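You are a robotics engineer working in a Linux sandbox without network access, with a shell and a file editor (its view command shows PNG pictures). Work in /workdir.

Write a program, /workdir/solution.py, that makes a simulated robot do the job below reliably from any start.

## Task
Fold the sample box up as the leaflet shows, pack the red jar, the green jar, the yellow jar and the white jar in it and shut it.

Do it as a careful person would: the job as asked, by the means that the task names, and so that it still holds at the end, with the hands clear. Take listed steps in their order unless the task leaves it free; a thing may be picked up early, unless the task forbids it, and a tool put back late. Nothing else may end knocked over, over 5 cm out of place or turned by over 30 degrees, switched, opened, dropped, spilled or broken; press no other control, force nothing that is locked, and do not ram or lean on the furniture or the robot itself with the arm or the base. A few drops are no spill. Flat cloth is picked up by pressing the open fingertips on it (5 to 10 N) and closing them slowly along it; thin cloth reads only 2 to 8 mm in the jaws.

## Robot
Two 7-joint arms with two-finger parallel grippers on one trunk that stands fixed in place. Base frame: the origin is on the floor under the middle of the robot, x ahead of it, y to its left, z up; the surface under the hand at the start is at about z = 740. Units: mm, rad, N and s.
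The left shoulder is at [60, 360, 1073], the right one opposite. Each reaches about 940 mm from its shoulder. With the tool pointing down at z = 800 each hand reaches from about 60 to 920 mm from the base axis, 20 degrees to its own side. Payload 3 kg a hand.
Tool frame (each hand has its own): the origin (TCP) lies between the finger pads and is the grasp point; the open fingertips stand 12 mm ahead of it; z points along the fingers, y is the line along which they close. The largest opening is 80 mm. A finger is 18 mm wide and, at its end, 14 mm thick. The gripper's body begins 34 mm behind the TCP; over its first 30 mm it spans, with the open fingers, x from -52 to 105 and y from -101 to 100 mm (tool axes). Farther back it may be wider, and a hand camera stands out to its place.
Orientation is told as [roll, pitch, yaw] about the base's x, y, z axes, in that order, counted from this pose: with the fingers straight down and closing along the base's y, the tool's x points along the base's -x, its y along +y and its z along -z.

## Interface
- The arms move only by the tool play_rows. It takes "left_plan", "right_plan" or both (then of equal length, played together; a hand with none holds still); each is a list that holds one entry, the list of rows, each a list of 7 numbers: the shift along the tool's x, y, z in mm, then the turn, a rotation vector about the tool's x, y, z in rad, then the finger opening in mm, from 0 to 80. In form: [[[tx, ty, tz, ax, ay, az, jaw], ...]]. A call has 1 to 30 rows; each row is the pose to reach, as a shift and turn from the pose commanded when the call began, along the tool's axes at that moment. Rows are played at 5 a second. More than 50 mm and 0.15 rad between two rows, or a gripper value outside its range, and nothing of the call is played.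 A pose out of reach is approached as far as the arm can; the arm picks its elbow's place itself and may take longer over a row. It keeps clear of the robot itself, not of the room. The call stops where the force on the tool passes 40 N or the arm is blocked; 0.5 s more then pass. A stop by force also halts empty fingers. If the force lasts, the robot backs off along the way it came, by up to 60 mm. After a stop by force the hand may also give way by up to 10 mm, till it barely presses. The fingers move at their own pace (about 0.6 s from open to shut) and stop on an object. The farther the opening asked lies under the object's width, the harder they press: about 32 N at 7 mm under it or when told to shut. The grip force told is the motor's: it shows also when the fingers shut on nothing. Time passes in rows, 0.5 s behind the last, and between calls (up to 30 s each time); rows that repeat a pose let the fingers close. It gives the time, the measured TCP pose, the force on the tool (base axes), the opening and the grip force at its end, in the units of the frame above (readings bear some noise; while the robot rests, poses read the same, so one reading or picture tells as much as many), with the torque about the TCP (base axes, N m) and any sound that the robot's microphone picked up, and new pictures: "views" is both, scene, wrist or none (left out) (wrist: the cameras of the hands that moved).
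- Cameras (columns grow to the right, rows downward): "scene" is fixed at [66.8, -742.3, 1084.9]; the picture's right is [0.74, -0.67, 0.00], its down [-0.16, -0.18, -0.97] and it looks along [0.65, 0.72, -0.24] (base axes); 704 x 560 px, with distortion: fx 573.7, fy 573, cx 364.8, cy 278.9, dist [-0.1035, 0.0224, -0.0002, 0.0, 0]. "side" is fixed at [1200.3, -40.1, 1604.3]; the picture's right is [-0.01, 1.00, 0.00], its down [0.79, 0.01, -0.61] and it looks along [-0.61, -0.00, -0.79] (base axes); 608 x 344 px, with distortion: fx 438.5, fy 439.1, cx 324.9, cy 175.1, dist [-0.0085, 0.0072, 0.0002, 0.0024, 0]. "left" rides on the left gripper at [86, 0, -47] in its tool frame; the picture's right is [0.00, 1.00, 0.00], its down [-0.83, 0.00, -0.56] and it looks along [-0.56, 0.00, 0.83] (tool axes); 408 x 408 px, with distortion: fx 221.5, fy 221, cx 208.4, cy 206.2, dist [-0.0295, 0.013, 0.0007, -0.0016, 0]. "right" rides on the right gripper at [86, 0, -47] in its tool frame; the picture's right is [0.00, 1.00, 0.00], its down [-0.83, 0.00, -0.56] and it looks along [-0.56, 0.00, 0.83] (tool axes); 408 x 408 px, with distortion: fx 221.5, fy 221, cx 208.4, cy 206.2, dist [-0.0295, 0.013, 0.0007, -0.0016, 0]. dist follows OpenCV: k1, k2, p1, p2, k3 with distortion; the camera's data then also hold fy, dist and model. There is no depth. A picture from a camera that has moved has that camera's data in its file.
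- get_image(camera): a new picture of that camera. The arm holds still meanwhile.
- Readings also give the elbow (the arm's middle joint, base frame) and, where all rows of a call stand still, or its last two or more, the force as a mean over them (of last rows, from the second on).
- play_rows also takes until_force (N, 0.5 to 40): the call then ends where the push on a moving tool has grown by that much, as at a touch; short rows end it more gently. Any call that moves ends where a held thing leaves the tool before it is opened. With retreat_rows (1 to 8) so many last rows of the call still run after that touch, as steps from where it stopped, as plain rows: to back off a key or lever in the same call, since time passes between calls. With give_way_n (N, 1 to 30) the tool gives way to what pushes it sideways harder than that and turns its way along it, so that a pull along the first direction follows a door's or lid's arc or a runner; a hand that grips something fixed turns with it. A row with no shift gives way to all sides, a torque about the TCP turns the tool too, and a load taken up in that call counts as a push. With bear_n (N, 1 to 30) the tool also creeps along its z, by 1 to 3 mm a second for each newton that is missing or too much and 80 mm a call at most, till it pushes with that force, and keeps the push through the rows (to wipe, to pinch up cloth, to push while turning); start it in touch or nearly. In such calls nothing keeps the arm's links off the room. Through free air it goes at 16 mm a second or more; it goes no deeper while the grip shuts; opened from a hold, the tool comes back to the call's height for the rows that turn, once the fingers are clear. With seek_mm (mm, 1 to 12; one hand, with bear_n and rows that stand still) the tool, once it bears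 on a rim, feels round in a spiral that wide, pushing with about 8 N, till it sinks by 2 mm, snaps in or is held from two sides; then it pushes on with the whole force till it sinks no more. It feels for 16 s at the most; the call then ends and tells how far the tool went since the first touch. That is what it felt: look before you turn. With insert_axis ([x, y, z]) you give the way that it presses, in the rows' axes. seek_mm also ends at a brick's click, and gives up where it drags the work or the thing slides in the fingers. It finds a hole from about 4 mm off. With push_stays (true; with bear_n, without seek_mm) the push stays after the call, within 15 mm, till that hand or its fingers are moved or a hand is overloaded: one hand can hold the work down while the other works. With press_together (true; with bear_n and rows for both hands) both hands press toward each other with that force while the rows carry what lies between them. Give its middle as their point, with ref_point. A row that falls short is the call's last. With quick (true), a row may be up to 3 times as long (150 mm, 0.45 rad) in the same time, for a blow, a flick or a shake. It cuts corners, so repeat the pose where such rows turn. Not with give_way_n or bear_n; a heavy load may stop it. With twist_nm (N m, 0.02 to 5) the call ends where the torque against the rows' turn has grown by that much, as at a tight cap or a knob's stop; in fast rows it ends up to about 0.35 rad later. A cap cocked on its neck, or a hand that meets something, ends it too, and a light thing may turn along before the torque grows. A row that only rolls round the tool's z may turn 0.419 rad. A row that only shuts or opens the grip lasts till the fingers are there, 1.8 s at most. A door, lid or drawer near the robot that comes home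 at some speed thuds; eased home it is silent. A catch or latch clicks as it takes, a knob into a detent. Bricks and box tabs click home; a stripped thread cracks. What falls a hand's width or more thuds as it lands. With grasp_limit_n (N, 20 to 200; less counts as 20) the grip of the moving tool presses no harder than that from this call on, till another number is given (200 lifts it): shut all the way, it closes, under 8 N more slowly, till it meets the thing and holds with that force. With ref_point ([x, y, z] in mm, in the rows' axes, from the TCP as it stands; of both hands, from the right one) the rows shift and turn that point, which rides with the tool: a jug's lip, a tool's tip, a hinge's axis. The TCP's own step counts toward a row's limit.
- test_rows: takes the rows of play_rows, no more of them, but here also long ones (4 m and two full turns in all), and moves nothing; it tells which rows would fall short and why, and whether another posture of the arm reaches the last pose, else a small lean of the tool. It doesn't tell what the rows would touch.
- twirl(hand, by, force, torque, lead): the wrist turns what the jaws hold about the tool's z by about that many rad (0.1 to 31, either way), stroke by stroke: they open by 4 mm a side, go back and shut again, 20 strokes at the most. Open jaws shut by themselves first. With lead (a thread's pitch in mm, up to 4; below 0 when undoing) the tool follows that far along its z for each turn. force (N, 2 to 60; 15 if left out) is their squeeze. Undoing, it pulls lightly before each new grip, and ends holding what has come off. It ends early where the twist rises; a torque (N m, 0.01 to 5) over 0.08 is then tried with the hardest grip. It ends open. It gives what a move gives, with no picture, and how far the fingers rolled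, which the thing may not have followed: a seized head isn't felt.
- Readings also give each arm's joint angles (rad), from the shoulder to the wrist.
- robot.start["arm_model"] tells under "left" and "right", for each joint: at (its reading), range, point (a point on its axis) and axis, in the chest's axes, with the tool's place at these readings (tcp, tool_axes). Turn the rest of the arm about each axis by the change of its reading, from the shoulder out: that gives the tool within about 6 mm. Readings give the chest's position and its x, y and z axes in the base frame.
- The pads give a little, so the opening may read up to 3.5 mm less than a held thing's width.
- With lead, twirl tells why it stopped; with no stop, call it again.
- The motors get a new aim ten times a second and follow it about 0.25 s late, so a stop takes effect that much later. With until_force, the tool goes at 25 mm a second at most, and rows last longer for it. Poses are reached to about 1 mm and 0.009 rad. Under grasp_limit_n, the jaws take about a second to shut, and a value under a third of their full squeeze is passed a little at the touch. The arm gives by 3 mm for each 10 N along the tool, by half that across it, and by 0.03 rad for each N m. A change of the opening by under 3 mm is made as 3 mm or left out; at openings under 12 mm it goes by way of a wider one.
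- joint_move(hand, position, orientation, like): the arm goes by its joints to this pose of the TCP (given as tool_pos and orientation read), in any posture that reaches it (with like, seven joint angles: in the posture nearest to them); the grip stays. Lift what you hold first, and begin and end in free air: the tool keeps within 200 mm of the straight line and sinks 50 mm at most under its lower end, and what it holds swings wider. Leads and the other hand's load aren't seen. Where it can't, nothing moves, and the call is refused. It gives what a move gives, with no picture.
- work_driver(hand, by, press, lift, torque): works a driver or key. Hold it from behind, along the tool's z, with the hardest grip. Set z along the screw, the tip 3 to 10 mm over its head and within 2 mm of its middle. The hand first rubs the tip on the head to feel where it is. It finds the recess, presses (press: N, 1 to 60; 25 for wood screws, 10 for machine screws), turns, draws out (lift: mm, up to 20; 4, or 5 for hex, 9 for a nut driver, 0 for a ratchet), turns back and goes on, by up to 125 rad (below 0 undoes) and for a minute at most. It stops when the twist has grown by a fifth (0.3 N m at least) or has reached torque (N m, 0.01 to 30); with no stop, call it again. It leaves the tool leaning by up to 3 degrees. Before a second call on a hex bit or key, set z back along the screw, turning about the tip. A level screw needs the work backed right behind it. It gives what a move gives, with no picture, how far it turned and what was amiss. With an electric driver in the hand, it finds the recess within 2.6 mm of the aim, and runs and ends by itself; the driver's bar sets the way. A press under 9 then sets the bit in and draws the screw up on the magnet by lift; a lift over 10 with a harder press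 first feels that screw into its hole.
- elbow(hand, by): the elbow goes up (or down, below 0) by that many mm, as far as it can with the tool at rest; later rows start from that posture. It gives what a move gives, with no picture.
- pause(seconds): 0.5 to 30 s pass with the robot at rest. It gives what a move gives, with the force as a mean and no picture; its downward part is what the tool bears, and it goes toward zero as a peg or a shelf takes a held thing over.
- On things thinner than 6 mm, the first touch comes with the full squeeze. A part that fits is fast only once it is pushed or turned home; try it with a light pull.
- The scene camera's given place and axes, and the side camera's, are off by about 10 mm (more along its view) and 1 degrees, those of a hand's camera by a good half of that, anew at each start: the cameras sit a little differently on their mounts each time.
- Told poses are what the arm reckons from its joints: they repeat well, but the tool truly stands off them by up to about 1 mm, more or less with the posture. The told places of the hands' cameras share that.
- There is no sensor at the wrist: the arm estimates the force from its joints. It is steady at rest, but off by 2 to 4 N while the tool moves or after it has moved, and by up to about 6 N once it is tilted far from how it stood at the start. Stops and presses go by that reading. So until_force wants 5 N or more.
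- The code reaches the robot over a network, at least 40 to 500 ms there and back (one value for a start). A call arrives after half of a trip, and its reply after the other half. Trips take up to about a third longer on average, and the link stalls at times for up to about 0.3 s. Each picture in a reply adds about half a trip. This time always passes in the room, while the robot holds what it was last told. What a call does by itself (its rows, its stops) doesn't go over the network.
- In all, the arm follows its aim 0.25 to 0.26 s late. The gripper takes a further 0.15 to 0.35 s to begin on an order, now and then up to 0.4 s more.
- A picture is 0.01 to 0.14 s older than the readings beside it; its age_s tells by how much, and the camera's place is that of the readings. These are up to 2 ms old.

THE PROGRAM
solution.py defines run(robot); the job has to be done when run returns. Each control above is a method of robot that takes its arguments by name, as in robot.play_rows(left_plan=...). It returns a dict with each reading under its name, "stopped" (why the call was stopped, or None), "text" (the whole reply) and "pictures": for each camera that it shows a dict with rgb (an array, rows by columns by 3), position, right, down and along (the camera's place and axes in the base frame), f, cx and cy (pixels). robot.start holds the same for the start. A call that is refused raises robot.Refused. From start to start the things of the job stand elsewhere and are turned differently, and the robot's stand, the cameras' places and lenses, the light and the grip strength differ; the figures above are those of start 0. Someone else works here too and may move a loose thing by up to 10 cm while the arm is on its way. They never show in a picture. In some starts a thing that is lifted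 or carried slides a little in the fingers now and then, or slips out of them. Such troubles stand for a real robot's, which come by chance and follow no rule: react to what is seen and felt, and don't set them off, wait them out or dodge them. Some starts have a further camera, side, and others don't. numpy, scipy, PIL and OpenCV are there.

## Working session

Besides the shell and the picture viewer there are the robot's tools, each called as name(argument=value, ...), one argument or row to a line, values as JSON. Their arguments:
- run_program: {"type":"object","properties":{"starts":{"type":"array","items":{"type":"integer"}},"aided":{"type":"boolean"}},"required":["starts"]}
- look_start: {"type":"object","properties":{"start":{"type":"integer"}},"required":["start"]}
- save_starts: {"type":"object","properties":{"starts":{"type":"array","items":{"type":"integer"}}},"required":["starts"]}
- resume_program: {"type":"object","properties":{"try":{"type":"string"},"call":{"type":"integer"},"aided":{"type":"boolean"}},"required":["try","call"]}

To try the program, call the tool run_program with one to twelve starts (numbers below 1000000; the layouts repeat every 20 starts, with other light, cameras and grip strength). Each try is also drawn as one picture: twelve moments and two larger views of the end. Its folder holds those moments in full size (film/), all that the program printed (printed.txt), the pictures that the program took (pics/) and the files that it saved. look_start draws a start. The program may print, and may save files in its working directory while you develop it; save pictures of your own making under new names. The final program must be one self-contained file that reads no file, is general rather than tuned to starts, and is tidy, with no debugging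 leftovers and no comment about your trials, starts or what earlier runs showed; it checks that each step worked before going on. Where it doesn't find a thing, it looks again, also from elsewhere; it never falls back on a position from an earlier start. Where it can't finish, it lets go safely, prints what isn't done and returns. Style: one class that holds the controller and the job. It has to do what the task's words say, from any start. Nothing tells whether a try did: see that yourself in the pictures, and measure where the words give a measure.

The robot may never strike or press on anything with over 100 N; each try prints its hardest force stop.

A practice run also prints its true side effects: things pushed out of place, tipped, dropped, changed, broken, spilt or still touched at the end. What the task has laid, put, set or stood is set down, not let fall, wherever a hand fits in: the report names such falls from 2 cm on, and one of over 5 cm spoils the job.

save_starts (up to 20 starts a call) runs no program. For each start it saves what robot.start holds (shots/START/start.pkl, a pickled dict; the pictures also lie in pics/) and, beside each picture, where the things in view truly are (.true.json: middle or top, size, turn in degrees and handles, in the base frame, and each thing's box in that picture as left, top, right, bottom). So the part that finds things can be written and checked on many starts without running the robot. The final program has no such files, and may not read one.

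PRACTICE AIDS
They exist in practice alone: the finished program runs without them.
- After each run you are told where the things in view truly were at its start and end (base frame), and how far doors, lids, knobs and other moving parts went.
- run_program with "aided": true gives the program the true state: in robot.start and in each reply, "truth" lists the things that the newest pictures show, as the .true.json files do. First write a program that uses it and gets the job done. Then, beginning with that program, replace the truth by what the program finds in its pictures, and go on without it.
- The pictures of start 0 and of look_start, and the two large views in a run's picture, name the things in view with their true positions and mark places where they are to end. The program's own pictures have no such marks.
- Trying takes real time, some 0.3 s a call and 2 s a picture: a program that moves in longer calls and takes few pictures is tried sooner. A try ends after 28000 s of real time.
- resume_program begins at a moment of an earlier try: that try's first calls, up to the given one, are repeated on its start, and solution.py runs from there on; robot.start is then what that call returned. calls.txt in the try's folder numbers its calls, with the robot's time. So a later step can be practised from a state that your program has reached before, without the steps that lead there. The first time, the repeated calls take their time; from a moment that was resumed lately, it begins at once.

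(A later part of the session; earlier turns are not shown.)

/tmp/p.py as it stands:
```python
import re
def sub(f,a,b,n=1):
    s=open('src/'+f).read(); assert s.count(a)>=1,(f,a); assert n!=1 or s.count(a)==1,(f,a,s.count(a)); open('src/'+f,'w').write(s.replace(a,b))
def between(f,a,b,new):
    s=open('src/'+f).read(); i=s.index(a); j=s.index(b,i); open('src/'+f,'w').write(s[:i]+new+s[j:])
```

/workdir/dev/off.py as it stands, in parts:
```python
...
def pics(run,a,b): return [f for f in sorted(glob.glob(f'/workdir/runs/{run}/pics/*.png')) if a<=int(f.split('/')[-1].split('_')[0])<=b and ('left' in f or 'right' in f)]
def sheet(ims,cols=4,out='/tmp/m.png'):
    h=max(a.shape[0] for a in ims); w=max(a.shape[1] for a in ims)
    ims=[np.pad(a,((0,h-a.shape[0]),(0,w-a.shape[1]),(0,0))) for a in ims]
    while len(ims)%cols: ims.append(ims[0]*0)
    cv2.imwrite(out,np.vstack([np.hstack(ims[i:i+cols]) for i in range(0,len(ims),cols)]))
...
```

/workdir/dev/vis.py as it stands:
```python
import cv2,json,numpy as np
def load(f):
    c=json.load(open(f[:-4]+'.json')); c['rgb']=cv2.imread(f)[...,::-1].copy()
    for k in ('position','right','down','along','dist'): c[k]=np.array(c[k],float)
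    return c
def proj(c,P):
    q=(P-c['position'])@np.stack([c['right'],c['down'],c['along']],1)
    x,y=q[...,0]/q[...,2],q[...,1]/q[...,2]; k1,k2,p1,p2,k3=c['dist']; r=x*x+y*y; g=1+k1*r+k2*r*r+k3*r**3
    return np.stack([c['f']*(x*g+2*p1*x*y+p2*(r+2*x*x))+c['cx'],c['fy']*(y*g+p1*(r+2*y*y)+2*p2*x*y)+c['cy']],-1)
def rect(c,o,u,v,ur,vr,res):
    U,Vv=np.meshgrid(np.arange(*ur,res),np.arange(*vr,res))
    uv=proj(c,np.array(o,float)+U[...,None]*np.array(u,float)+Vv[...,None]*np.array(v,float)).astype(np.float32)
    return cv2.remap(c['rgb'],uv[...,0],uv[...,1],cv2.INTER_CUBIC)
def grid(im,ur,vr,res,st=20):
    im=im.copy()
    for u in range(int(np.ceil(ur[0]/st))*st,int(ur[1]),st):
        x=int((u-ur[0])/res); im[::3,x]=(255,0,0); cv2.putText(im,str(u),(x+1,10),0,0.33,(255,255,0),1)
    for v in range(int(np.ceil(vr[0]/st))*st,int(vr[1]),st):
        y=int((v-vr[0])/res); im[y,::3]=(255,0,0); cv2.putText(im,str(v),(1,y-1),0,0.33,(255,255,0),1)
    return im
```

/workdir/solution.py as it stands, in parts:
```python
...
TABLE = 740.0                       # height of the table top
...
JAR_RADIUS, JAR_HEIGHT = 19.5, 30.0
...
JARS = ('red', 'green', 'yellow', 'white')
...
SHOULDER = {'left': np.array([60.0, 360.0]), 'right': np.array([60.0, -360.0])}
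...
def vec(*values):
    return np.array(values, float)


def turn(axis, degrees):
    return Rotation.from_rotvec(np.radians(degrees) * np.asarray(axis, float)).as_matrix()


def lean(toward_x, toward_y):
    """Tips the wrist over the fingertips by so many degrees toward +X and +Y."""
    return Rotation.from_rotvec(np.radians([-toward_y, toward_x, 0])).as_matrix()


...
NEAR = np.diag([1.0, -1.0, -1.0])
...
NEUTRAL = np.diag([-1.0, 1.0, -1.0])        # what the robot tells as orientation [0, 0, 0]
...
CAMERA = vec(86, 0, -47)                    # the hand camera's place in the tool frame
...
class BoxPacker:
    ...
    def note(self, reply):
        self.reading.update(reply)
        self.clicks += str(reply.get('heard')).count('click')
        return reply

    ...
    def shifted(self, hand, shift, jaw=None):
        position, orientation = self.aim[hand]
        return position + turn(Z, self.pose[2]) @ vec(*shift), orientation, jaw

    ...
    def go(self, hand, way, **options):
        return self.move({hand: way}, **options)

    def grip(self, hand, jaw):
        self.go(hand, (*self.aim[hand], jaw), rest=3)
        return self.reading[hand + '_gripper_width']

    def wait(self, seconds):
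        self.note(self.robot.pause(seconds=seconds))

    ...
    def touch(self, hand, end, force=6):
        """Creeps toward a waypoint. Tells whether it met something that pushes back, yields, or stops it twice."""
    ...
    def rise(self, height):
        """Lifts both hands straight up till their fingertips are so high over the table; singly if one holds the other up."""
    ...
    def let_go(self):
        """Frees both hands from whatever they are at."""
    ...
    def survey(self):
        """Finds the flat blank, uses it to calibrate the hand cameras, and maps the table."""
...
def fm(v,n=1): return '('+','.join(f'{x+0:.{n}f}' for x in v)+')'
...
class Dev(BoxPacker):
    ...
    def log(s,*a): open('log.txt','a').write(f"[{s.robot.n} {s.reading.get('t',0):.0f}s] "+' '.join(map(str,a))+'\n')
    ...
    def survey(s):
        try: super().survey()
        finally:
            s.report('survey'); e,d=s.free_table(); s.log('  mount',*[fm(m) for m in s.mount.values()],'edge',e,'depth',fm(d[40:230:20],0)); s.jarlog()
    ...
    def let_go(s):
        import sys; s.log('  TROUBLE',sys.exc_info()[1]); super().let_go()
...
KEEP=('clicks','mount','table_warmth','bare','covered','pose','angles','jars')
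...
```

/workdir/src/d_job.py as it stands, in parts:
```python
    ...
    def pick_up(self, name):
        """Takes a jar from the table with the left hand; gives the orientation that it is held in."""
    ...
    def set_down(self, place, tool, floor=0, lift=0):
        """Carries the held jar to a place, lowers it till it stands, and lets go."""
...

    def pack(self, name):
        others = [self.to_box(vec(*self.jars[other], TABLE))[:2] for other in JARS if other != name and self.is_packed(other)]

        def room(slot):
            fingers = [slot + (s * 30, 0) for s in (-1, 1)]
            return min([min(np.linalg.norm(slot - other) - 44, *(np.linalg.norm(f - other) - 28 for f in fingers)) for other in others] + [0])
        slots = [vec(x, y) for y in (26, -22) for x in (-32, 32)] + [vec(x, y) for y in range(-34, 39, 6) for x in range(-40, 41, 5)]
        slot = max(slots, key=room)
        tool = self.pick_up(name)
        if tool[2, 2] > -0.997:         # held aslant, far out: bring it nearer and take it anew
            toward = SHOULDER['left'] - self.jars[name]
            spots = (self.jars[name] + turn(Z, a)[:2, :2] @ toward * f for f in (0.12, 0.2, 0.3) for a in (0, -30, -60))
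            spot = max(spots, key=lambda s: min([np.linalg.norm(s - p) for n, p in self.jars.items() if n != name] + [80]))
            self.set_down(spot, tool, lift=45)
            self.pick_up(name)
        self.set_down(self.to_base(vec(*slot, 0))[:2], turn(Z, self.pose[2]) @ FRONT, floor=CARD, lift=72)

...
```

```bash
cd /workdir; ls runs | tail -20; ls runs/049_start17; cat dev/off.py; cat dev/S; tail -30 runs/049_start17/log.txt; sed -n '355,400p' runs/049_start17/trace.txt | cut -c1-220
```

```text
045_start10
045_start3
045_start4
045_start5
045_start7
046_start7
047_start7
048_start4
048_start5
048_start6
048_start7
048_start8
048_start9
049_start11
049_start12
049_start13
049_start14
049_start16
049_start17
050_start16
calls.txt
film
film.png
log.txt
pics
printed.txt
solution.py
state_013.pkl
state_024.pkl
state_035.pkl
state_065.pkl
state_095.pkl
state_113.pkl
state_130.pkl
state_153.pkl
state_177.pkl
state_229.pkl
state_240.pkl
state_268.pkl
state_279.pkl
state_307.pkl
state_338.pkl
state_357.pkl
state_373.pkl
state_392.pkl
state_412.pkl
state_432.pkl
state_451.pkl
trace.txt
import sys,glob,json,time,pickle; sys.path.insert(0,'/workdir/dev')
import numpy as np, cv2
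from vis import load
np.set_printoptions(precision=2,suppress=True,linewidth=200)
exec(''.join(open('/workdir/src/'+f).read() for f in ('a_head.py','b_arm.py','c_eye.py','d_job.py')))
class R:
    start=pickle.load(open('/workdir/shots/0/start.pkl','rb')); Refused=Exception
def mk(state=None):
    s=BoxPacker(R)
    if state:
        for k,v in pickle.load(open(state,'rb')).items(): setattr(s,k,v)
    return s
def views(s,fs):
    V=[]
    for f in fs:
        p=load(f); v=s.develop(f.split('_')[-1][:-4],p); v['rgb']=p['rgb']; v['f']=f; V.append(v)
    return V
def pics(run,a,b): return [f for f in sorted(glob.glob(f'/workdir/runs/{run}/pics/*.png')) if a<=int(f.split('/')[-1].split('_')[0])<=b and ('left' in f or 'right' in f)]
def sheet(ims,cols=4,out='/tmp/m.png'):
    h=max(a.shape[0] for a in ims); w=max(a.shape[1] for a in ims)
    ims=[np.pad(a,((0,h-a.shape[0]),(0,w-a.shape[1]),(0,0))) for a in ims]
    while len(ims)%cols: ims.append(ims[0]*0)
    cv2.imwrite(out,np.vstack([np.hstack(ims[i:i+cols]) for i in range(0,len(ims),cols)]))
def masks(v):
    im=v['rgb'][...,::-1].copy(); im[v['table']]=(255,80,0); im[v['card']]=(0,140,255); return im
def overlay(s,v,k=2):
    im=cv2.resize(v['rgb'][...,::-1],None,fx=k,fy=k,interpolation=cv2.INTER_CUBIC)
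    for n,p in s.shape(s.pose,s.angles).items():
        px,ah=s.project(v,p[1,0])
        for q in px[ah]: cv2.circle(im,tuple(int(x) for x in np.round((q+.5)*k-.5)),1,(0,0,255),-1)
    return im
#!/usr/bin/env python3
import sys,glob,os,re
runs=sorted(os.listdir('/workdir/runs')); n=sys.argv[1] if len(sys.argv)>1 else runs[-1].split('_')[0]
for d in [r for r in runs if r.startswith(n+'_')]:
    if len(sys.argv)>2 and not any(d.endswith('start'+a) for a in sys.argv[2:]): continue
    out=[]; qs=[]; errs=[]
    for l in open(f'/workdir/runs/{d}/log.txt'):
        m=re.match(r'\[(\d+) (\d+)s\] (.*)',l.rstrip())
        if not m: continue
        c,t,x=m.groups(); x=x.strip()
        if x.startswith('=='):
            if re.search(r'\d$',x): out.append(f'\n  [{c}] AGAIN {x[3:]}:')
            continue
        if x.startswith(('look','survey')):
            q=float(re.search(r'q([\d.]+)',x).group(1)); qs.append(q); e=re.search(r'err\(([-\d.]+),([-\d.]+)\)y([-\d.]+)(.*)',x)
            if e:
                errs.append([float(v) for v in e.groups()[:3]]); rest=e.group(4).strip()
            else: rest=x.split(')',1)[1].strip()
            if x.startswith('survey'): out.append(x.split(' err')[0][7:])
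            rest=' '.join(w for w in rest.split() if not re.fullmatch(r'\w+=-?\d+/-?\d+',w) or abs(eval(w.split('=')[1].replace('/','-')))>3 or w[:3] in('bac','lid'))
            if rest: out.append(rest+';')
        elif x.startswith('mount'): out.append('edge'+x.split('edge')[1].split('depth')[0][:4])
        elif x.startswith('jars'): 
            if len(qs)==1 or re.search(r'[(,]-?(\d\d|[6-9])',x): out.append(x)
        elif x.startswith('there'):
            w=x.split(); e=max(map(abs,eval(w[5]))) if len(w)>5 else 0
            if w[3]!='True' or float(w[4])<0.78 or e>2.5: out.append('{'+x[6:]+'}')
        elif x.startswith('slide'): out.append('>'+x[6:])
        elif x.startswith('set'): out.append(x.split()[1])
        elif x.startswith('heard'): out.append('*'+x[6:]+'*')
        elif 'held thing' in x and ('close_wall' in x or 'seat_tabs' in x): pass
        elif x=='end': out.append(f'END {c} {t}s')
        else: out.append(f'\n  [{c}] {x[:110]}\n   ')
    import numpy as np
    E=np.array(errs or [[0,0,0]])
    print(f'## {d} qmin {min(qs or [0])} err {np.median(E,0).round(1)} max {np.abs(E).max(0)}\n   ',' '.join(out))
    p=open(f'/workdir/runs/{d}/printed.txt').read()
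    if 'Traceback' in p: print(p[p.index('Traceback'):][-700:])
[363 707s]   there green 58 True 0.77 (-0.5,-0.5)
[366 715s]   set green (489,-125)
[367 715s]   stop play<set_down<set_down stopped in row 5 (left hand): the held thing left the tool; the commanded pose is now the measured o
[367 716s]   TROUBLE the green jar slipped from the fingers
[373 723s] look q0.90 (520,-99,180) err(-1.2,-0.0)y0.4
[375 726s] == pack the green jar 1
[381 733s]   TEXT play<look_down<find_jars<pick_up ['left hand : row 8 (row 8: the arm is stretched; short by 14.0 mm and 0.0 rad)']
[385 740s]   TEXT play<look_down<find_jars<pick_up ['left hand : row 10 (row 10: the arm is stretched; short by 10.0 mm and 0.0 rad)']
[386 744s]   TROUBLE a jar is not to be seen
[387 744s]   TEXT play<let_go<let_go ['left hand : row 1 (row 1: the arm is stretched; short by 8.0 mm and 0.0 rad)']
[392 751s] look q0.91 (520,-99,180) err(-1.2,-0.1)y0.4
[394 754s] == pack the green jar 2
[400 762s]   TEXT play<look_down<find_jars<pick_up ['left hand : row 8 (row 8: the arm is stretched; short by 10.0 mm and 0.0 rad)']
[404 768s]   TEXT play<look_down<find_jars<pick_up ['left hand : row 10 (row 10: the arm is stretched; short by 11.0 mm and 0.0 rad)']
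[405 772s]   TROUBLE a jar is not to be seen
[406 772s]   TEXT play<let_go<let_go ['left hand : row 1 (row 1: the arm is stretched; short by 7.0 mm and 0.0 rad)']
[412 781s] look q0.90 (520,-99,180) err(-1.4,-0.1)y0.4
[414 783s] == pack the green jar 3
[420 790s]   TEXT play<look_down<find_jars<pick_up ['left hand : row 8 (row 8: the arm is stretched; short by 11.0 mm and 0.0 rad)']
[424 797s]   TEXT play<look_down<find_jars<pick_up ['left hand : row 10 (row 10: the arm is stretched; short by 12.0 mm and 0.0 rad)']
[425 801s]   TROUBLE a jar is not to be seen
[426 801s]   TEXT play<let_go<let_go ['left hand : row 1 (row 1: the arm is stretched; short by 7.0 mm and 0.0 rad)']
[432 810s] look q0.93 (521,-99,180) err(-1.6,-0.1)y0.4
[434 812s] == pack the green jar 4
[440 819s]   TEXT play<look_down<find_jars<pick_up ['left hand : row 8 (row 8: the arm is stretched; short by 11.0 mm and 0.0 rad)']
[444 826s]   TEXT play<look_down<find_jars<pick_up ['left hand : row 10 (row 10: the arm is stretched; short by 11.0 mm and 0.0 rad)']
[445 829s]   TROUBLE a jar is not to be seen
[446 829s]   TEXT play<let_go<let_go ['left hand : row 1 (row 1: the arm is stretched; short by 8.0 mm and 0.0 rad)']
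[451 836s] look q0.90 (520,-99,180) err(-1.1,-0.1)y0.4
[453 839s] end
355 698.0 elbow perch<look<look<succeeds L(0.6,-130.1,152.1)F(-0,-0,-0)w80q0.4 R(-0.0,246.0,151.7)F(-1,1,-1)w80q0.7  
356 None get_image photos<perch<look<look   
357 None get_image photos<perch<look<look   
358 700.5 play_rows play<check_packed L(0.5,9.8,202.1)F(1,0,0)w80q0.4 R(0.2,246.2,151.7)F(-1,0,-0)w80q0.7  
359 None get_image photos<check_packed<succeeds<achieve   
360 704.8 play_rows play<still_there<still_there L(-1.6,-332.8,135.1)F(1,-1,1)w59q0.3 R(-0.0,246.0,151.6)F(-1,1,-0)w80q0.7  
361 None get_image photos<still_there<still_there<pick_up<pack   
362 706.7 play_rows play<still_there<still_there L(-1.3,-332.6,57.7)F(2,-2,2)w59q0.2 R(0.2,246.2,151.7)F(-0,1,-0)w80q0.7  
363 None get_image photos<still_there<still_there<pick_up<pack   
364 707.9 play_rows play<pick_up<pack L(-1.1,-332.1,50.3)F(1,-2,2)w59q0.2 R(0.2,246.1,151.7)F(-0,1,0)w80q0.7  
365 712.9 play_rows play<touch<pick_up L(-1.9,-332.4,24.2)F(-1,-1,3)w59q0.2 R(0.1,246.1,151.7)F(-0,1,0)w80q0.7  
366 714.8 play_rows play<grip<pick_up L(-1.8,-332.4,24.3)F(-0,-1,2)w38q0.2 R(0.1,246.1,151.6)F(-0,1,0)w80q0.7  
367 716.3 play_rows play<set_down<set_down L(2.5,-293.3,96.3)F(-0,-2,2)w21q0.3 R(0.2,245.9,151.7)F(1,0,-1)w80q0.7 stopped in row 5 (left hand): the held thing left the tool; the commanded pose is now the  
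368 718.1 play_rows play<let_go<let_go L(2.4,-293.5,151.2)F(0,-1,1)w0q0.3 R(0.1,245.8,151.6)F(0,0,-1)w80q0.7  
369 720.0 play_rows play<let_go<let_go L(2.3,-293.3,151.1)F(0,-1,1)w0q0.3 R(0.4,246.5,207.0)F(-1,-1,-1)w80q0.7  
370 722.0 play_rows play<perch<look<look L(-0.1,-129.8,152.7)F(-1,-2,-0)w80q0.4 R(0.2,245.2,151.8)F(0,0,1)w80q0.7  
371 723.0 elbow perch<look<look<succeeds L(-0.1,-129.9,152.6)F(-1,-2,-0)w80q0.4 R(0.1,245.0,151.9)F(0,1,1)w80q0.7  
372 None get_image photos<perch<look<look   
373 None get_image photos<perch<look<look   
374 725.6 play_rows play<check_packed L(0.0,10.2,201.8)F(-0,-0,-1)w80q0.4 R(-0.1,245.6,151.9)F(-0,1,1)w80q0.7  
375 None get_image photos<check_packed<succeeds<achieve   
376 727.1 play_rows play<rise<look_down<find_jars L(-0.4,10.1,212.2)F(0,-1,-1)w80q0.4 R(-0.1,245.2,211.9)F(-1,-1,0)w80q0.7  
377 730.4 play_rows play<look_down<find_jars<pick_up L(-67.0,-328.5,243.1)F(-0,-2,3)w80q0.1 R(-0.2,245.1,211.9)F(-2,-0,1)w80q0.7  
378 None get_image photos<look_down<find_jars<pick_up<pack   
379 732.9 play_rows play<look_down<find_jars<pick_up L(-45.6,-89.9,242.8)F(0,-2,-1)w80q0.2 R(0.1,245.3,211.9)F(-1,-0,1)w80q0.7  
380 None get_image photos<look_down<find_jars<pick_up<pack   
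381 736.3 play_rows play<look_down<find_jars<pick_up L(-199.5,-345.2,242.7)F(2,-2,0)w80q0.1 R(-0.1,245.0,211.9)F(-1,1,0)w80q0.7  
382 None get_image photos<look_down<find_jars<pick_up<pack   
383 740.1 play_rows play<look_down<find_jars<pick_up L(31.0,-500.0,242.8)F(1,0,-1)w80q-0.1 R(-0.0,245.3,211.9)F(-2,1,0)w80q0.7  
384 None get_image photos<look_down<find_jars<pick_up<pack   
385 743.7 play_rows play<look_down<find_jars<pick_up L(-160.1,-186.6,242.9)F(1,-1,1)w80q0.1 R(0.0,244.9,212.1)F(-2,0,0)w80q0.7  
386 None get_image photos<look_down<find_jars<pick_up<pack   
387 745.0 play_rows play<let_go<let_go L(-160.2,-187.9,244.8)F(1,-2,1)w80q0.1 R(-0.1,245.1,212.0)F(-2,0,1)w80q0.7  
388 746.8 play_rows play<let_go<let_go L(-160.2,-187.9,245.3)F(1,-2,2)w80q0.1 R(-0.0,245.3,266.8)F(-1,0,-1)w80q0.7  
389 750.3 play_rows play<perch<look<look L(-0.6,-129.2,152.1)F(-1,-2,1)w80q0.3 R(0.1,245.4,152.1)F(-0,0,2)w80q0.7  
390 751.3 elbow perch<look<look<succeeds L(-0.6,-129.4,151.9)F(-1,-2,1)w80q0.3 R(-0.0,245.3,152.0)F(-0,0,2)w80q0.7  
391 None get_image photos<perch<look<look   
392 None get_image photos<perch<look<look   
393 753.8 play_rows play<check_packed L(-0.3,11.3,201.6)F(-1,-1,1)w80q0.3 R(0.1,245.4,152.1)F(-1,0,1)w80q0.7  
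394 None get_image photos<check_packed<succeeds<achieve   
395 755.3 play_rows play<rise<look_down<find_jars L(-0.5,10.9,211.4)F(-1,-0,0)w80q0.3 R(0.3,244.9,211.9)F(-2,1,0)w80q0.7  
396 758.6 play_rows play<look_down<find_jars<pick_up L(-67.4,-328.0,243.4)F(0,-1,-1)w80q-0.0 R(0.2,244.9,211.9)F(-1,1,1)w80q0.7  
397 None get_image photos<look_down<find_jars<pick_up<pack   
398 761.7 play_rows play<look_down<find_jars<pick_up L(-45.5,-90.0,243.3)F(-1,0,0)w80q0.1 R(-0.0,244.8,212.5)F(-0,0,-0)w80q0.7  
399 None get_image photos<look_down<find_jars<pick_up<pack   
400 765.3 play_rows play<look_down<find_jars<pick_up L(-200.6,-349.2,242.9)F(2,-0,1)w80q0.0 R(0.2,244.8,212.5)F(-1,-0,-0)w80q0.7  
```

View /workdir/start0/pics/000_side.png

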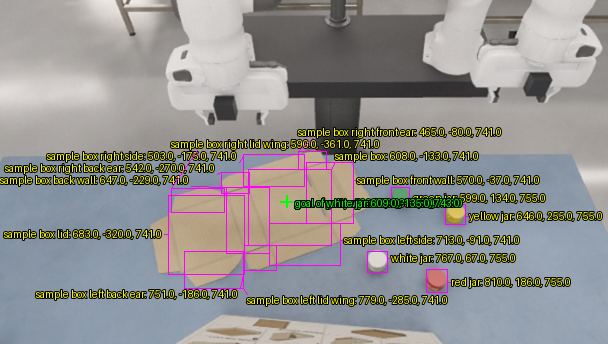

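```bash
cd /workdir; ls runs/049_start17/pics | tail -60 | tr '\n' ' '; cat runs/049_start17/printed.txt; python3 - <<'E'
import sys; sys.path.insert(0,'dev')
from off import *
fs=sorted(glob.glob('runs/049_start17/pics/*.png'))
print(len(fs))
import json
for f in fs[-75:-40]:
    j=json.load(open(f[:-4]+'.json')); print(f.split('/')[-1], np.round(j['position']))
E
```

```text
433_left.json 433_left.png 435_left.json 435_left.png 437_left.json 437_left.png 442_left.json 442_left.png 443_right.json 443_right.png 445_left.json 445_left.png 448_left.json 448_left.png 450_left.json 450_left.png 452_left.json 452_left.png 454_left.json 454_left.png 456_left.json 456_left.png 463_left.json 463_left.png 464_right.json 464_right.png 466_left.json 466_left.png 469_left.json 469_left.png 471_left.json 471_left.png 473_left.json 473_left.png 475_left.json 475_left.png 477_left.json 477_left.png 483_left.json 483_left.png 484_right.json 484_right.png 486_left.json 486_left.png 490_left.json 490_left.png 492_left.json 492_left.png 494_left.json 494_left.png 496_left.json 496_left.png 498_left.json 498_left.png 503_left.json 503_left.png 504_right.json 504_right.png 506_left.json 506_left.png pack the green jar: the green jar slipped from the fingers
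pack the green jar: a jar is not to be seen
pack the green jar: a jar is not to be seen
pack the green jar: a jar is not to be seen
pack the green jar: a jar is not to be seen
Not done: pack the green jar; pack the yellow jar; pack the white jar; shut the lid
100
117_right.png [ 527. -429.  940.]
120_left.png [529. 154. 810.]
138_left.png [529. 117. 940.]
139_right.png [ 522. -428.  940.]
141_left.png [530. 152. 812.]
158_left.png [531. 116. 939.]
159_right.png [ 519. -429.  939.]
161_left.png [531. 152. 810.]
185_left.png [531. 117. 939.]
186_right.png [ 526. -430.  939.]
188_right.png [ 529. -357.  810.]
212_left.png [532. 117. 939.]
213_right.png [ 527. -430.  939.]
216_right.png [ 415. -277.  838.]
269_left.png [532. 114. 940.]
270_right.png [ 528. -431.  940.]
272_left.png [531.  57. 904.]
273_right.png [ 533. -340.  857.]
281_left.png [478. 116. 940.]
282_right.png [ 478. -431.  939.]
284_left.png [ 480. -160.  801.]
311_left.png [473. 115. 938.]
312_right.png [ 487. -430.  939.]
314_left.png [479.  56. 903.]
315_right.png [ 485. -340.  857.]
323_left.png [521. 114. 940.]
324_right.png [ 521. -432.  938.]
326_left.png [ 518. -161.  801.]
352_left.png [524. 116. 940.]
353_right.png [ 523. -430.  937.]
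356_left.png [ 519. -160.  800.]
385_left.png [517. 117. 939.]
386_right.png [ 524. -430.  938.]
389_left.png [549. 254. 922.]
391_left.png [549. 254. 845.]
```

```bash
cd /workdir; python3 - <<'E'
import sys; sys.path.insert(0,'dev')
from off import *
fs=pics('049_start17',405,445)
import json
ims=[]
for f in fs:
    if 'left' in f:
        j=json.load(open(f[:-4]+'.json')); print(f.split('/')[-1], np.round(j['position']))
        ims.append(cv2.imread(f))
sheet(ims[:12],4)
E
```

```text
406_left.png [517. 117. 940.]
409_left.png [519. -23. 990.]
411_left.png [504. 318. 922.]
413_left.png [504. 318. 844.]
422_left.png [518. 116. 940.]
425_left.png [519. -23. 989.]
428_left.png [ 540.  230. 1070.]
430_left.png [ 520.   -9. 1070.]
433_left.png [ 672.  247. 1070.]
435_left.png [ 440.  401. 1070.]
437_left.png [ 634.   89. 1070.]
442_left.png [518. 116. 939.]
445_left.png [519. -24. 989.]
```

View /tmp/m.png

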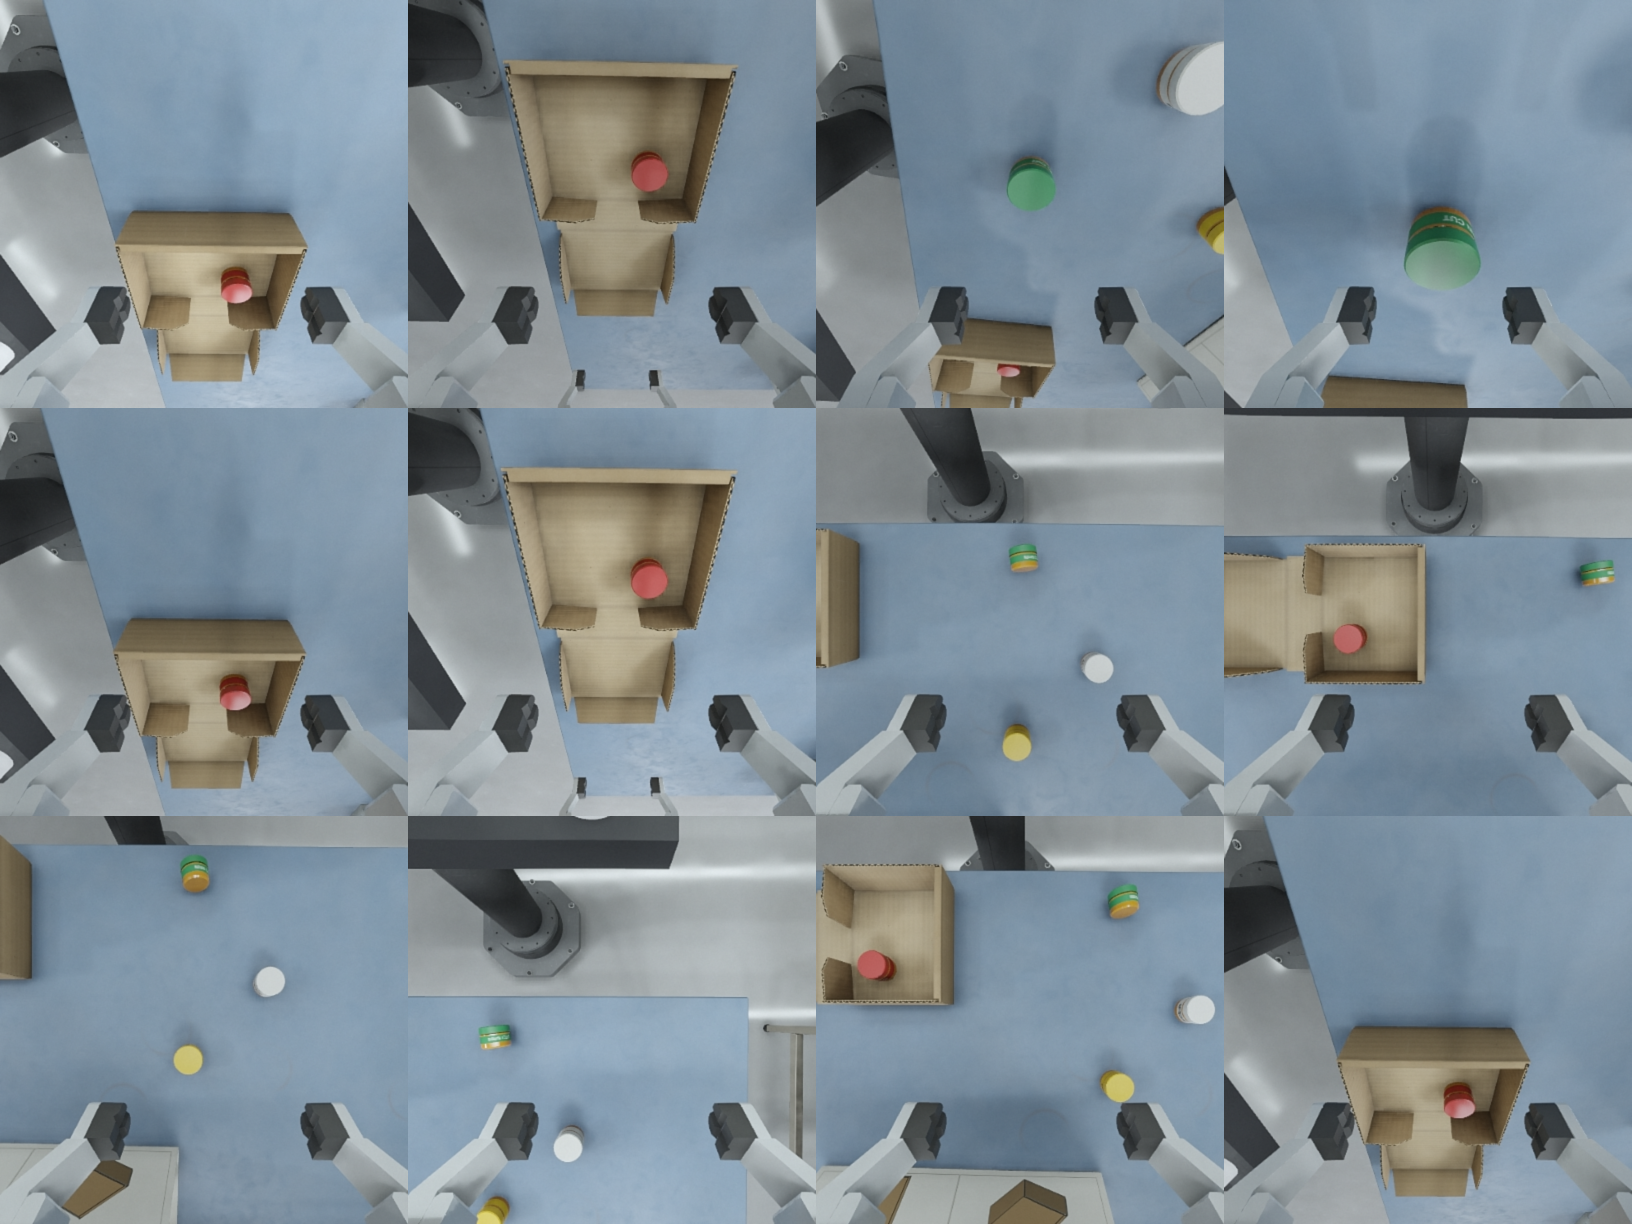

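```bash
cd /workdir; python3 - <<'E'
import sys; sys.path.insert(0,'/tmp')
from p import *
sub('d_job.py','''    def pack(self, name):
''','''    def tumble(self, place, way):
        """Rolls the jar at a place over its rim, so that what faces `way` comes to face up."""
        sign = 1 if way @ turn(Z, 150)[:2, 0] > 0 else -1
        level = turn(Z, np.degrees(np.arctan2(*sign * way[::-1]))) @ NEAR
        first, last = (24, -46) if sign > 0 else (46, -24)      # the camera keeps the hand from leaning far to its side

        def pose(slant, height, jaw=None):
            tool = lean(*slant * way) @ level
            return vec(*place, TABLE + height) - 3 * tool[:, 2], tool, jaw
        self.go('left', [pose(first, 110, 60), pose(first, 50)], step=30)
        if self.touch('left', pose(first, JAR_RADIUS), force=8) or not 34 < self.grip('left', 0) < 42:
            raise RuntimeError('the fallen jar is not between the fingers')
        self.go('left', [pose(first, 30), pose(last, 30)], step=10)
        self.touch('left', pose(last, JAR_RADIUS), force=7)
        self.grip('left', 47)
        self.wait(1)
        self.go('left', pose(last, 110), step=20)

    def pack(self, name):
''')
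E
dev/x <<'E'
s.survey()
rng=np.random.default_rng(int(s.pose[0]*100))
D=[]
def shots(place,h):
    s.rise(120); tool=turn(Y,34)@NEUTRAL
    s.go('left',(vec(*place,TABLE+h)-tool@CAMERA,tool,80),rest=1)
    r=s.robot.get_image(camera='left'); s.note(r); D.append((r['pictures']['left'],r['truth']))
for name in JARS:
    try:
        tool=s.pick_up(name); p=s.jars[name].copy(); s.log('lift',name)
        mid=p+(vec(500,-50)-p)/np.linalg.norm(vec(500,-50)-p)*200
        s.go('left',[(vec(*p,TABLE+96),tool,0),(vec(*mid,TABLE+96),tool,0),(vec(*p,TABLE+96),tool,0)],step=25)
        s.set_down(p,tool,lift=72)
    except RuntimeError as e:
        s.let_go(); s.robot.get_image(camera='scene'); s.log('now',s.T[name+' jar']); s.jars.pop(name,None)
s.go('left',s.shifted('left',60*Z))
for name in list(s.jars):
    p=s.jars[name]
    if np.linalg.norm(p-SHOULDER['left'])>690 or min(np.linalg.norm(p-q) for n,q in s.jars.items() if n!=name)<125: continue
    try:
        s.tumble(p,turn(Z,rng.uniform(0,360))[:2,0])
    except RuntimeError as e: s.let_go()
    shots(p+rng.uniform(-10,10,2),230); t=s.T[name+' jar']; s.log('tumbled',name,fm(p,0),t)
shots((540,230),330); shots((600,120),330)
pickle.dump((D,{k:getattr(s,k) for k in KEEP}),open('fallen.pkl','wb'))
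E
grep -n "Dev.run" solution.py
```

```text
1310:Dev.run=experiment
```

run_program(
  starts=[17,20,21,22,23,24,25,26,27,28,29,30],
  aided=true,
)

```text
start 17: the program ran to its end; ended at 230 s after 106 calls; force stops 0; side effects: none; picture: runs/051_start17/film.png
truly, at the start (base frame, mm): sample box middle [560.0, -90.0, 741.0], turned 154.0 degrees; red jar middle [567.0, 169.0, 755.0], turned 91.0 degrees; sample box inside top [559.0, -92.0, 743.0], turned 154.0 degrees; green jar middle [521.0, 234.0, 755.0], turned 144.0 degrees; yellow jar middle [723.0, 218.0, 755.0], turned 31.0 degrees; white jar middle [614.0, 331.0, 755.0], turned 17.0 degrees; sample box back wall middle [515.0, -183.0, 741.0], turned to -0.0 degrees (shut 90.0, open 0.0); sample box left back ear middle [616.0, -232.0, 741.0], turned to 0.0 degrees (shut 90.0, open 0.0); sample box right back ear middle [413.0, -133.0, 741.0], turned to 0.0 degrees (shut 90.0, open 0.0); sample box left side middle [662.0, -140.0, 741.0], turned to -0.0 degrees (shut 90.0, open 0.0); sample box lid middle [471.0, -271.0, 741.0], turned to -0.0 degrees (shut 90.0, open 0.0); sample box right side middle [458.0, -41.0, 741.0], turned to -0.0 degrees (shut 90.0, open 0.0); sample box left lid wing middle [562.0, -319.0, 741.0], turned to 0.0 degrees (shut 90.0, open 0.0); sample box right lid wing middle [378.0, -229.0, 741.0], turned to 0.0 degrees (shut 90.0, open 0.0); sample box front wall middle [605.0, 2.0, 741.0], turned to -0.0 degrees (shut 90.0, open 0.0); sample box left front ear middle [707.0, -48.0, 741.0], turned to -0.0 degrees (shut 90.0, open 0.0)
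truly, at the end (base frame, mm): sample box middle [560.0, -90.0, 741.0], turned 154.0 degrees; red jar middle [567.0, 169.0, 755.0], turned 91.0 degrees; sample box inside top [559.0, -92.0, 743.0], turned 154.0 degrees; green jar middle [521.0, 234.0, 755.0], turned 144.0 degrees; yellow jar middle [724.0, 217.0, 755.0], turned 31.0 degrees; white jar middle [612.0, 327.0, 760.0], turned 16.0 degrees; sample box lid flap middle [430.0, -355.0, 741.0], turned to 0.0 degrees (shut 90.0, open 0.0); sample box lid middle [471.0, -271.0, 741.0], turned to -0.0 degrees (shut 90.0, open 0.0); sample box left lid wing middle [562.0, -319.0, 741.0], turned to 0.0 degrees (shut 90.0, open 0.0); sample box right lid wing middle [378.0, -229.0, 741.0], turned to 0.0 degrees (shut 90.0, open 0.0); sample box inner wall middle [631.0, 56.0, 741.0], turned to -0.0 degrees (shut 90.0, open 0.0); sample box back wall middle [515.0, -183.0, 741.0], turned to -0.0 degrees (shut 90.0, open 0.0); sample box wall top middle [618.0, 29.0, 741.0], turned to -0.0 degrees (shut 90.0, open 0.0); sample box front wall middle [605.0, 2.0, 741.0], turned to -0.0 degrees (shut 90.0, open 0.0); sample box left back ear middle [616.0, -232.0, 741.0], turned to 0.0 degrees (shut 90.0, open 0.0); sample box right back ear middle [413.0, -133.0, 741.0], turned to 0.0 degrees (shut 90.0, open 0.0)
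truly, parts that move: sample box back wall turns from 90 (shut) to 0 (open) degrees: -0 at the start, -0 to -0 on the way, -0 at the end; sample box left back ear turns from 90 (shut) to 0 (open) degrees: 0 at the start, 0 to 0 on the way, 0 at the end; sample box right back ear turns from 90 (shut) to 0 (open) degrees: 0 at the start, 0 to 0 on the way, 0 at the end; sample box left side turns from 90 (shut) to 0 (open) degrees: -0 at the start, -0 to -0 on the way, -0 at the end; sample box lid turns from 90 (shut) to 0 (open) degrees: -0 at the start, -0 to -0 on the way, -0 at the end; sample box right side turns from 90 (shut) to 0 (open) degrees: -0 at the start, -0 to -0 on the way, -0 at the end; sample box left lid wing turns from 90 (shut) to 0 (open) degrees: 0 at the start, 0 to 0 on the way, 0 at the end; sample box right lid wing turns from 90 (shut) to 0 (open) degrees: 0 at the start, 0 to 0 on the way, 0 at the end

start 20: the program ran to its end; ended at 228 s after 105 calls; force stops 0; side effects: none; picture: runs/051_start20/film.png
truly, at the start (base frame, mm): sample box middle [608.0, -133.0, 741.0], turned -158.0 degrees; red jar middle [810.0, 186.0, 755.0], turned 52.0 degrees; sample box inside top [609.0, -135.0, 743.0], turned -158.0 degrees; green jar middle [599.0, 134.0, 755.0], turned -159.0 degrees; yellow jar middle [646.0, 255.0, 755.0], turned 173.0 degrees; white jar middle [767.0, 67.0, 755.0], turned -64.0 degrees; sample box back wall middle [647.0, -229.0, 741.0], turned to -0.0 degrees (shut 90.0, open 0.0); sample box right back ear middle [542.0, -270.0, 741.0], turned to 0.0 degrees (shut 90.0, open 0.0); sample box right side middle [503.0, -175.0, 741.0], turned to -0.0 degrees (shut 90.0, open 0.0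); sample box lid middle [683.0, -320.0, 741.0], turned to 0.0 degrees (shut 90.0, open 0.0); sample box right lid wing middle [590.0, -361.0, 741.0], turned to 0.0 degrees (shut 90.0, open 0.0); sample box left back ear middle [751.0, -186.0, 741.0], turned to 0.0 degrees (shut 90.0, open 0.0); sample box left side middle [713.0, -91.0, 741.0], turned to -0.0 degrees (shut 90.0, open 0.0); sample box front wall middle [570.0, -37.0, 741.0], turned to -0.0 degrees (shut 90.0, open 0.0); sample box right front ear middle [465.0, -80.0, 741.0], turned to -0.0 degrees (shut 90.0, open 0.0); sample box left lid wing middle [779.0, -285.0, 741.0], turned to 0.0 degrees (shut 90.0, open 0.0)
truly, at the end (base frame, mm): sample box middle [608.0, -133.0, 741.0], turned -158.0 degrees; red jar middle [809.0, 185.0, 755.0], turned 52.0 degrees; sample box inside top [609.0, -135.0, 743.0], turned -158.0 degrees; green jar middle [598.0, 136.0, 760.0], turned -147.0 degrees; yellow jar middle [647.0, 260.0, 760.0], turned 116.0 degrees; white jar middle [766.0, 66.0, 755.0], turned -64.0 degrees; sample box lid middle [683.0, -320.0, 741.0], turned to 0.0 degrees (shut 90.0, open 0.0); sample box lid flap middle [718.0, -407.0, 741.0], turned to 0.0 degrees (shut 90.0, open 0.0); sample box left lid wing middle [779.0, -285.0, 741.0], turned to 0.0 degrees (shut 90.0, open 0.0); sample box right lid wing middle [590.0, -361.0, 741.0], turned to 0.0 degrees (shut 90.0, open 0.0); sample box back wall middle [647.0, -229.0, 741.0], turned to -0.0 degrees (shut 90.0, open 0.0); sample box left back ear middle [751.0, -186.0, 741.0], turned to 0.0 degrees (shut 90.0, open 0.0); sample box right back ear middle [542.0, -270.0, 741.0], turned to 0.0 degrees (shut 90.0, open 0.0);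 sample box left front ear middle [675.0, 4.0, 741.0], turned to -0.0 degrees (shut 90.0, open 0.0); sample box inner wall middle [548.0, 18.0, 741.0], turned to -0.0 degrees (shut 90.0, open 0.0); sample box wall top middle [559.0, -10.0, 741.0], turned to -0.0 degrees (shut 90.0, open 0.0)
truly, parts that move: sample box back wall turns from 90 (shut) to 0 (open) degrees: -0 at the start, -0 to -0 on the way, -0 at the end; sample box right back ear turns from 90 (shut) to 0 (open) degrees: 0 at the start, 0 to 0 on the way, 0 at the end; sample box right side turns from 90 (shut) to 0 (open) degrees: -0 at the start, -0 to -0 on the way, -0 at the end; sample box lid turns from 90 (shut) to 0 (open) degrees: 0 at the start, 0 to 0 on the way, 0 at the end; sample box right lid wing turns from 90 (shut) to 0 (open) degrees: 0 at the start, 0 to 0 on the way, 0 at the end; sample box left back ear turns from 90 (shut) to 0 (open) degrees: 0 at the start, 0 to 0 on the way, 0 at the end; sample box left side turns from 90 (shut) to 0 (open) degrees: -0 at the start, -0 to -0 on the way, -0 at the end; sample box front wall turns from 90 (shut) to 0 (open) degrees: -0 at the start, -0 to -0 on the way, -0 at the end

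start 21: the program ran to its end; ended at 206 s after 96 calls; force stops 0; side effects: none; picture: runs/051_start21/film.png
truly, at the start (base frame, mm): sample box middle [571.0, -194.0, 741.0], turned 170.0 degrees; red jar middle [571.0, 113.0, 755.0], turned -90.0 degrees; sample box inside top [571.0, -196.0, 743.0], turned 170.0 degrees; green jar middle [587.0, 230.0, 755.0], turned -165.0 degrees; yellow jar middle [456.0, 171.0, 755.0], turned 79.0 degrees; white jar middle [721.0, 156.0, 755.0], turned 53.0 degrees; sample box front wall middle [590.0, -92.0, 741.0], turned to -0.0 degrees (shut 90.0, open 0.0); sample box right side middle [460.0, -173.0, 741.0], turned to -0.0 degrees (shut 90.0, open 0.0); sample box wall top middle [595.0, -63.0, 741.0], turned to -0.0 degrees (shut 90.0, open 0.0); sample box right front ear middle [479.0, -73.0, 741.0], turned to -0.0 degrees (shut 90.0, open 0.0); sample box inner wall middle [601.0, -34.0, 741.0], turned to -0.0 degrees (shut 90.0, open 0.0); sample box back wall middle [553.0, -295.0, 741.0], turned to -0.0 degrees (shut 90.0, open 0.0); sample box left side middle [683.0, -214.0, 741.0], turned to -0.0 degrees (shut 90.0, open 0.0); sample box left front ear middle [701.0, -113.0, 741.0], turned to -0.0 degrees (shut 90.0, open 0.0); sample box right back ear middle [442.0, -274.0, 741.0], turned to 0.0 degrees (shut 90.0, open 0.0); sample box left back ear middle [664.0, -315.0, 741.0], turned to 0.0 degrees (shut 90.0, open 0.0)
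truly, at the end (base frame, mm): sample box middle [571.0, -194.0, 741.0], turned 170.0 degrees; red jar middle [571.0, 112.0, 755.0], turned -91.0 degrees; sample box inside top [571.0, -196.0, 743.0], turned 170.0 degrees; green jar middle [586.0, 230.0, 755.0], turned -165.0 degrees; yellow jar middle [452.0, 173.0, 760.0], turned 116.0 degrees; white jar middle [721.0, 156.0, 755.0], turned 54.0 degrees; sample box lid middle [535.0, -392.0, 741.0], turned to 0.0 degrees (shut 90.0, open 0.0); sample box lid flap middle [518.0, -484.0, 741.0], turned to 0.0 degrees (shut 90.0, open 0.0); sample box left lid wing middle [635.0, -413.0, 741.0], turned to 0.0 degrees (shut 90.0, open 0.0); sample box right lid wing middle [434.0, -377.0, 741.0], turned to 0.0 degrees (shut 90.0, open 0.0); sample box back wall middle [553.0, -295.0, 741.0], turned to -0.0 degrees (shut 90.0, open 0.0); sample box left back ear middle [664.0, -315.0, 741.0], turned to 0.0 degrees (shut 90.0, open 0.0); sample box right back ear middle [442.0, -274.0, 741.0], turned to 0.0 degrees (shut 90.0, open 0.0); sample box inner wall middle [601.0, -34.0, 741.0], turned to -0.0 degrees (shut 90.0, open 0.0); sample box wall top middle [595.0, -63.0, 741.0], turned to -0.0 degrees (shut 90.0, open 0.0); sample box left side middle [683.0, -214.0, 741.0], turned to -0.0 degrees (shut 90.0, open 0.0)
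truly, parts that move: sample box front wall turns from 90 (shut) to 0 (open) degrees: -0 at the start, -0 to -0 on the way, -0 at the end; sample box right side turns from 90 (shut) to 0 (open) degrees: -0 at the start, -0 to -0 on the way, -0 at the end; sample box wall top turns from 90 (shut) to 0 (open) degrees: -0 at the start, -0 to -0 on the way, -0 at the end; sample box right front ear turns from 90 (shut) to 0 (open) degrees: -0 at the start, -0 to -0 on the way, -0 at the end; sample box inner wall turns from 90 (shut) to 0 (open) degrees: -0 at the start, -0 to -0 on the way, -0 at the end; sample box back wall turns from 90 (shut) to 0 (open) degrees: -0 at the start, -0 to -0 on the way, -0 at the end; sample box left side turns from 90 (shut) to 0 (open) degrees: -0 at the start, -0 to -0 on the way, -0 at the end; sample box left front ear turns from 90 (shut) to 0 (open) degrees: -0 at the start, -0 to -0 on the way, -0 at the end

start 22: the program ran to its end; ended at 230 s after 106 calls; force stops 0; side effects: none; picture: runs/051_start22/film.png
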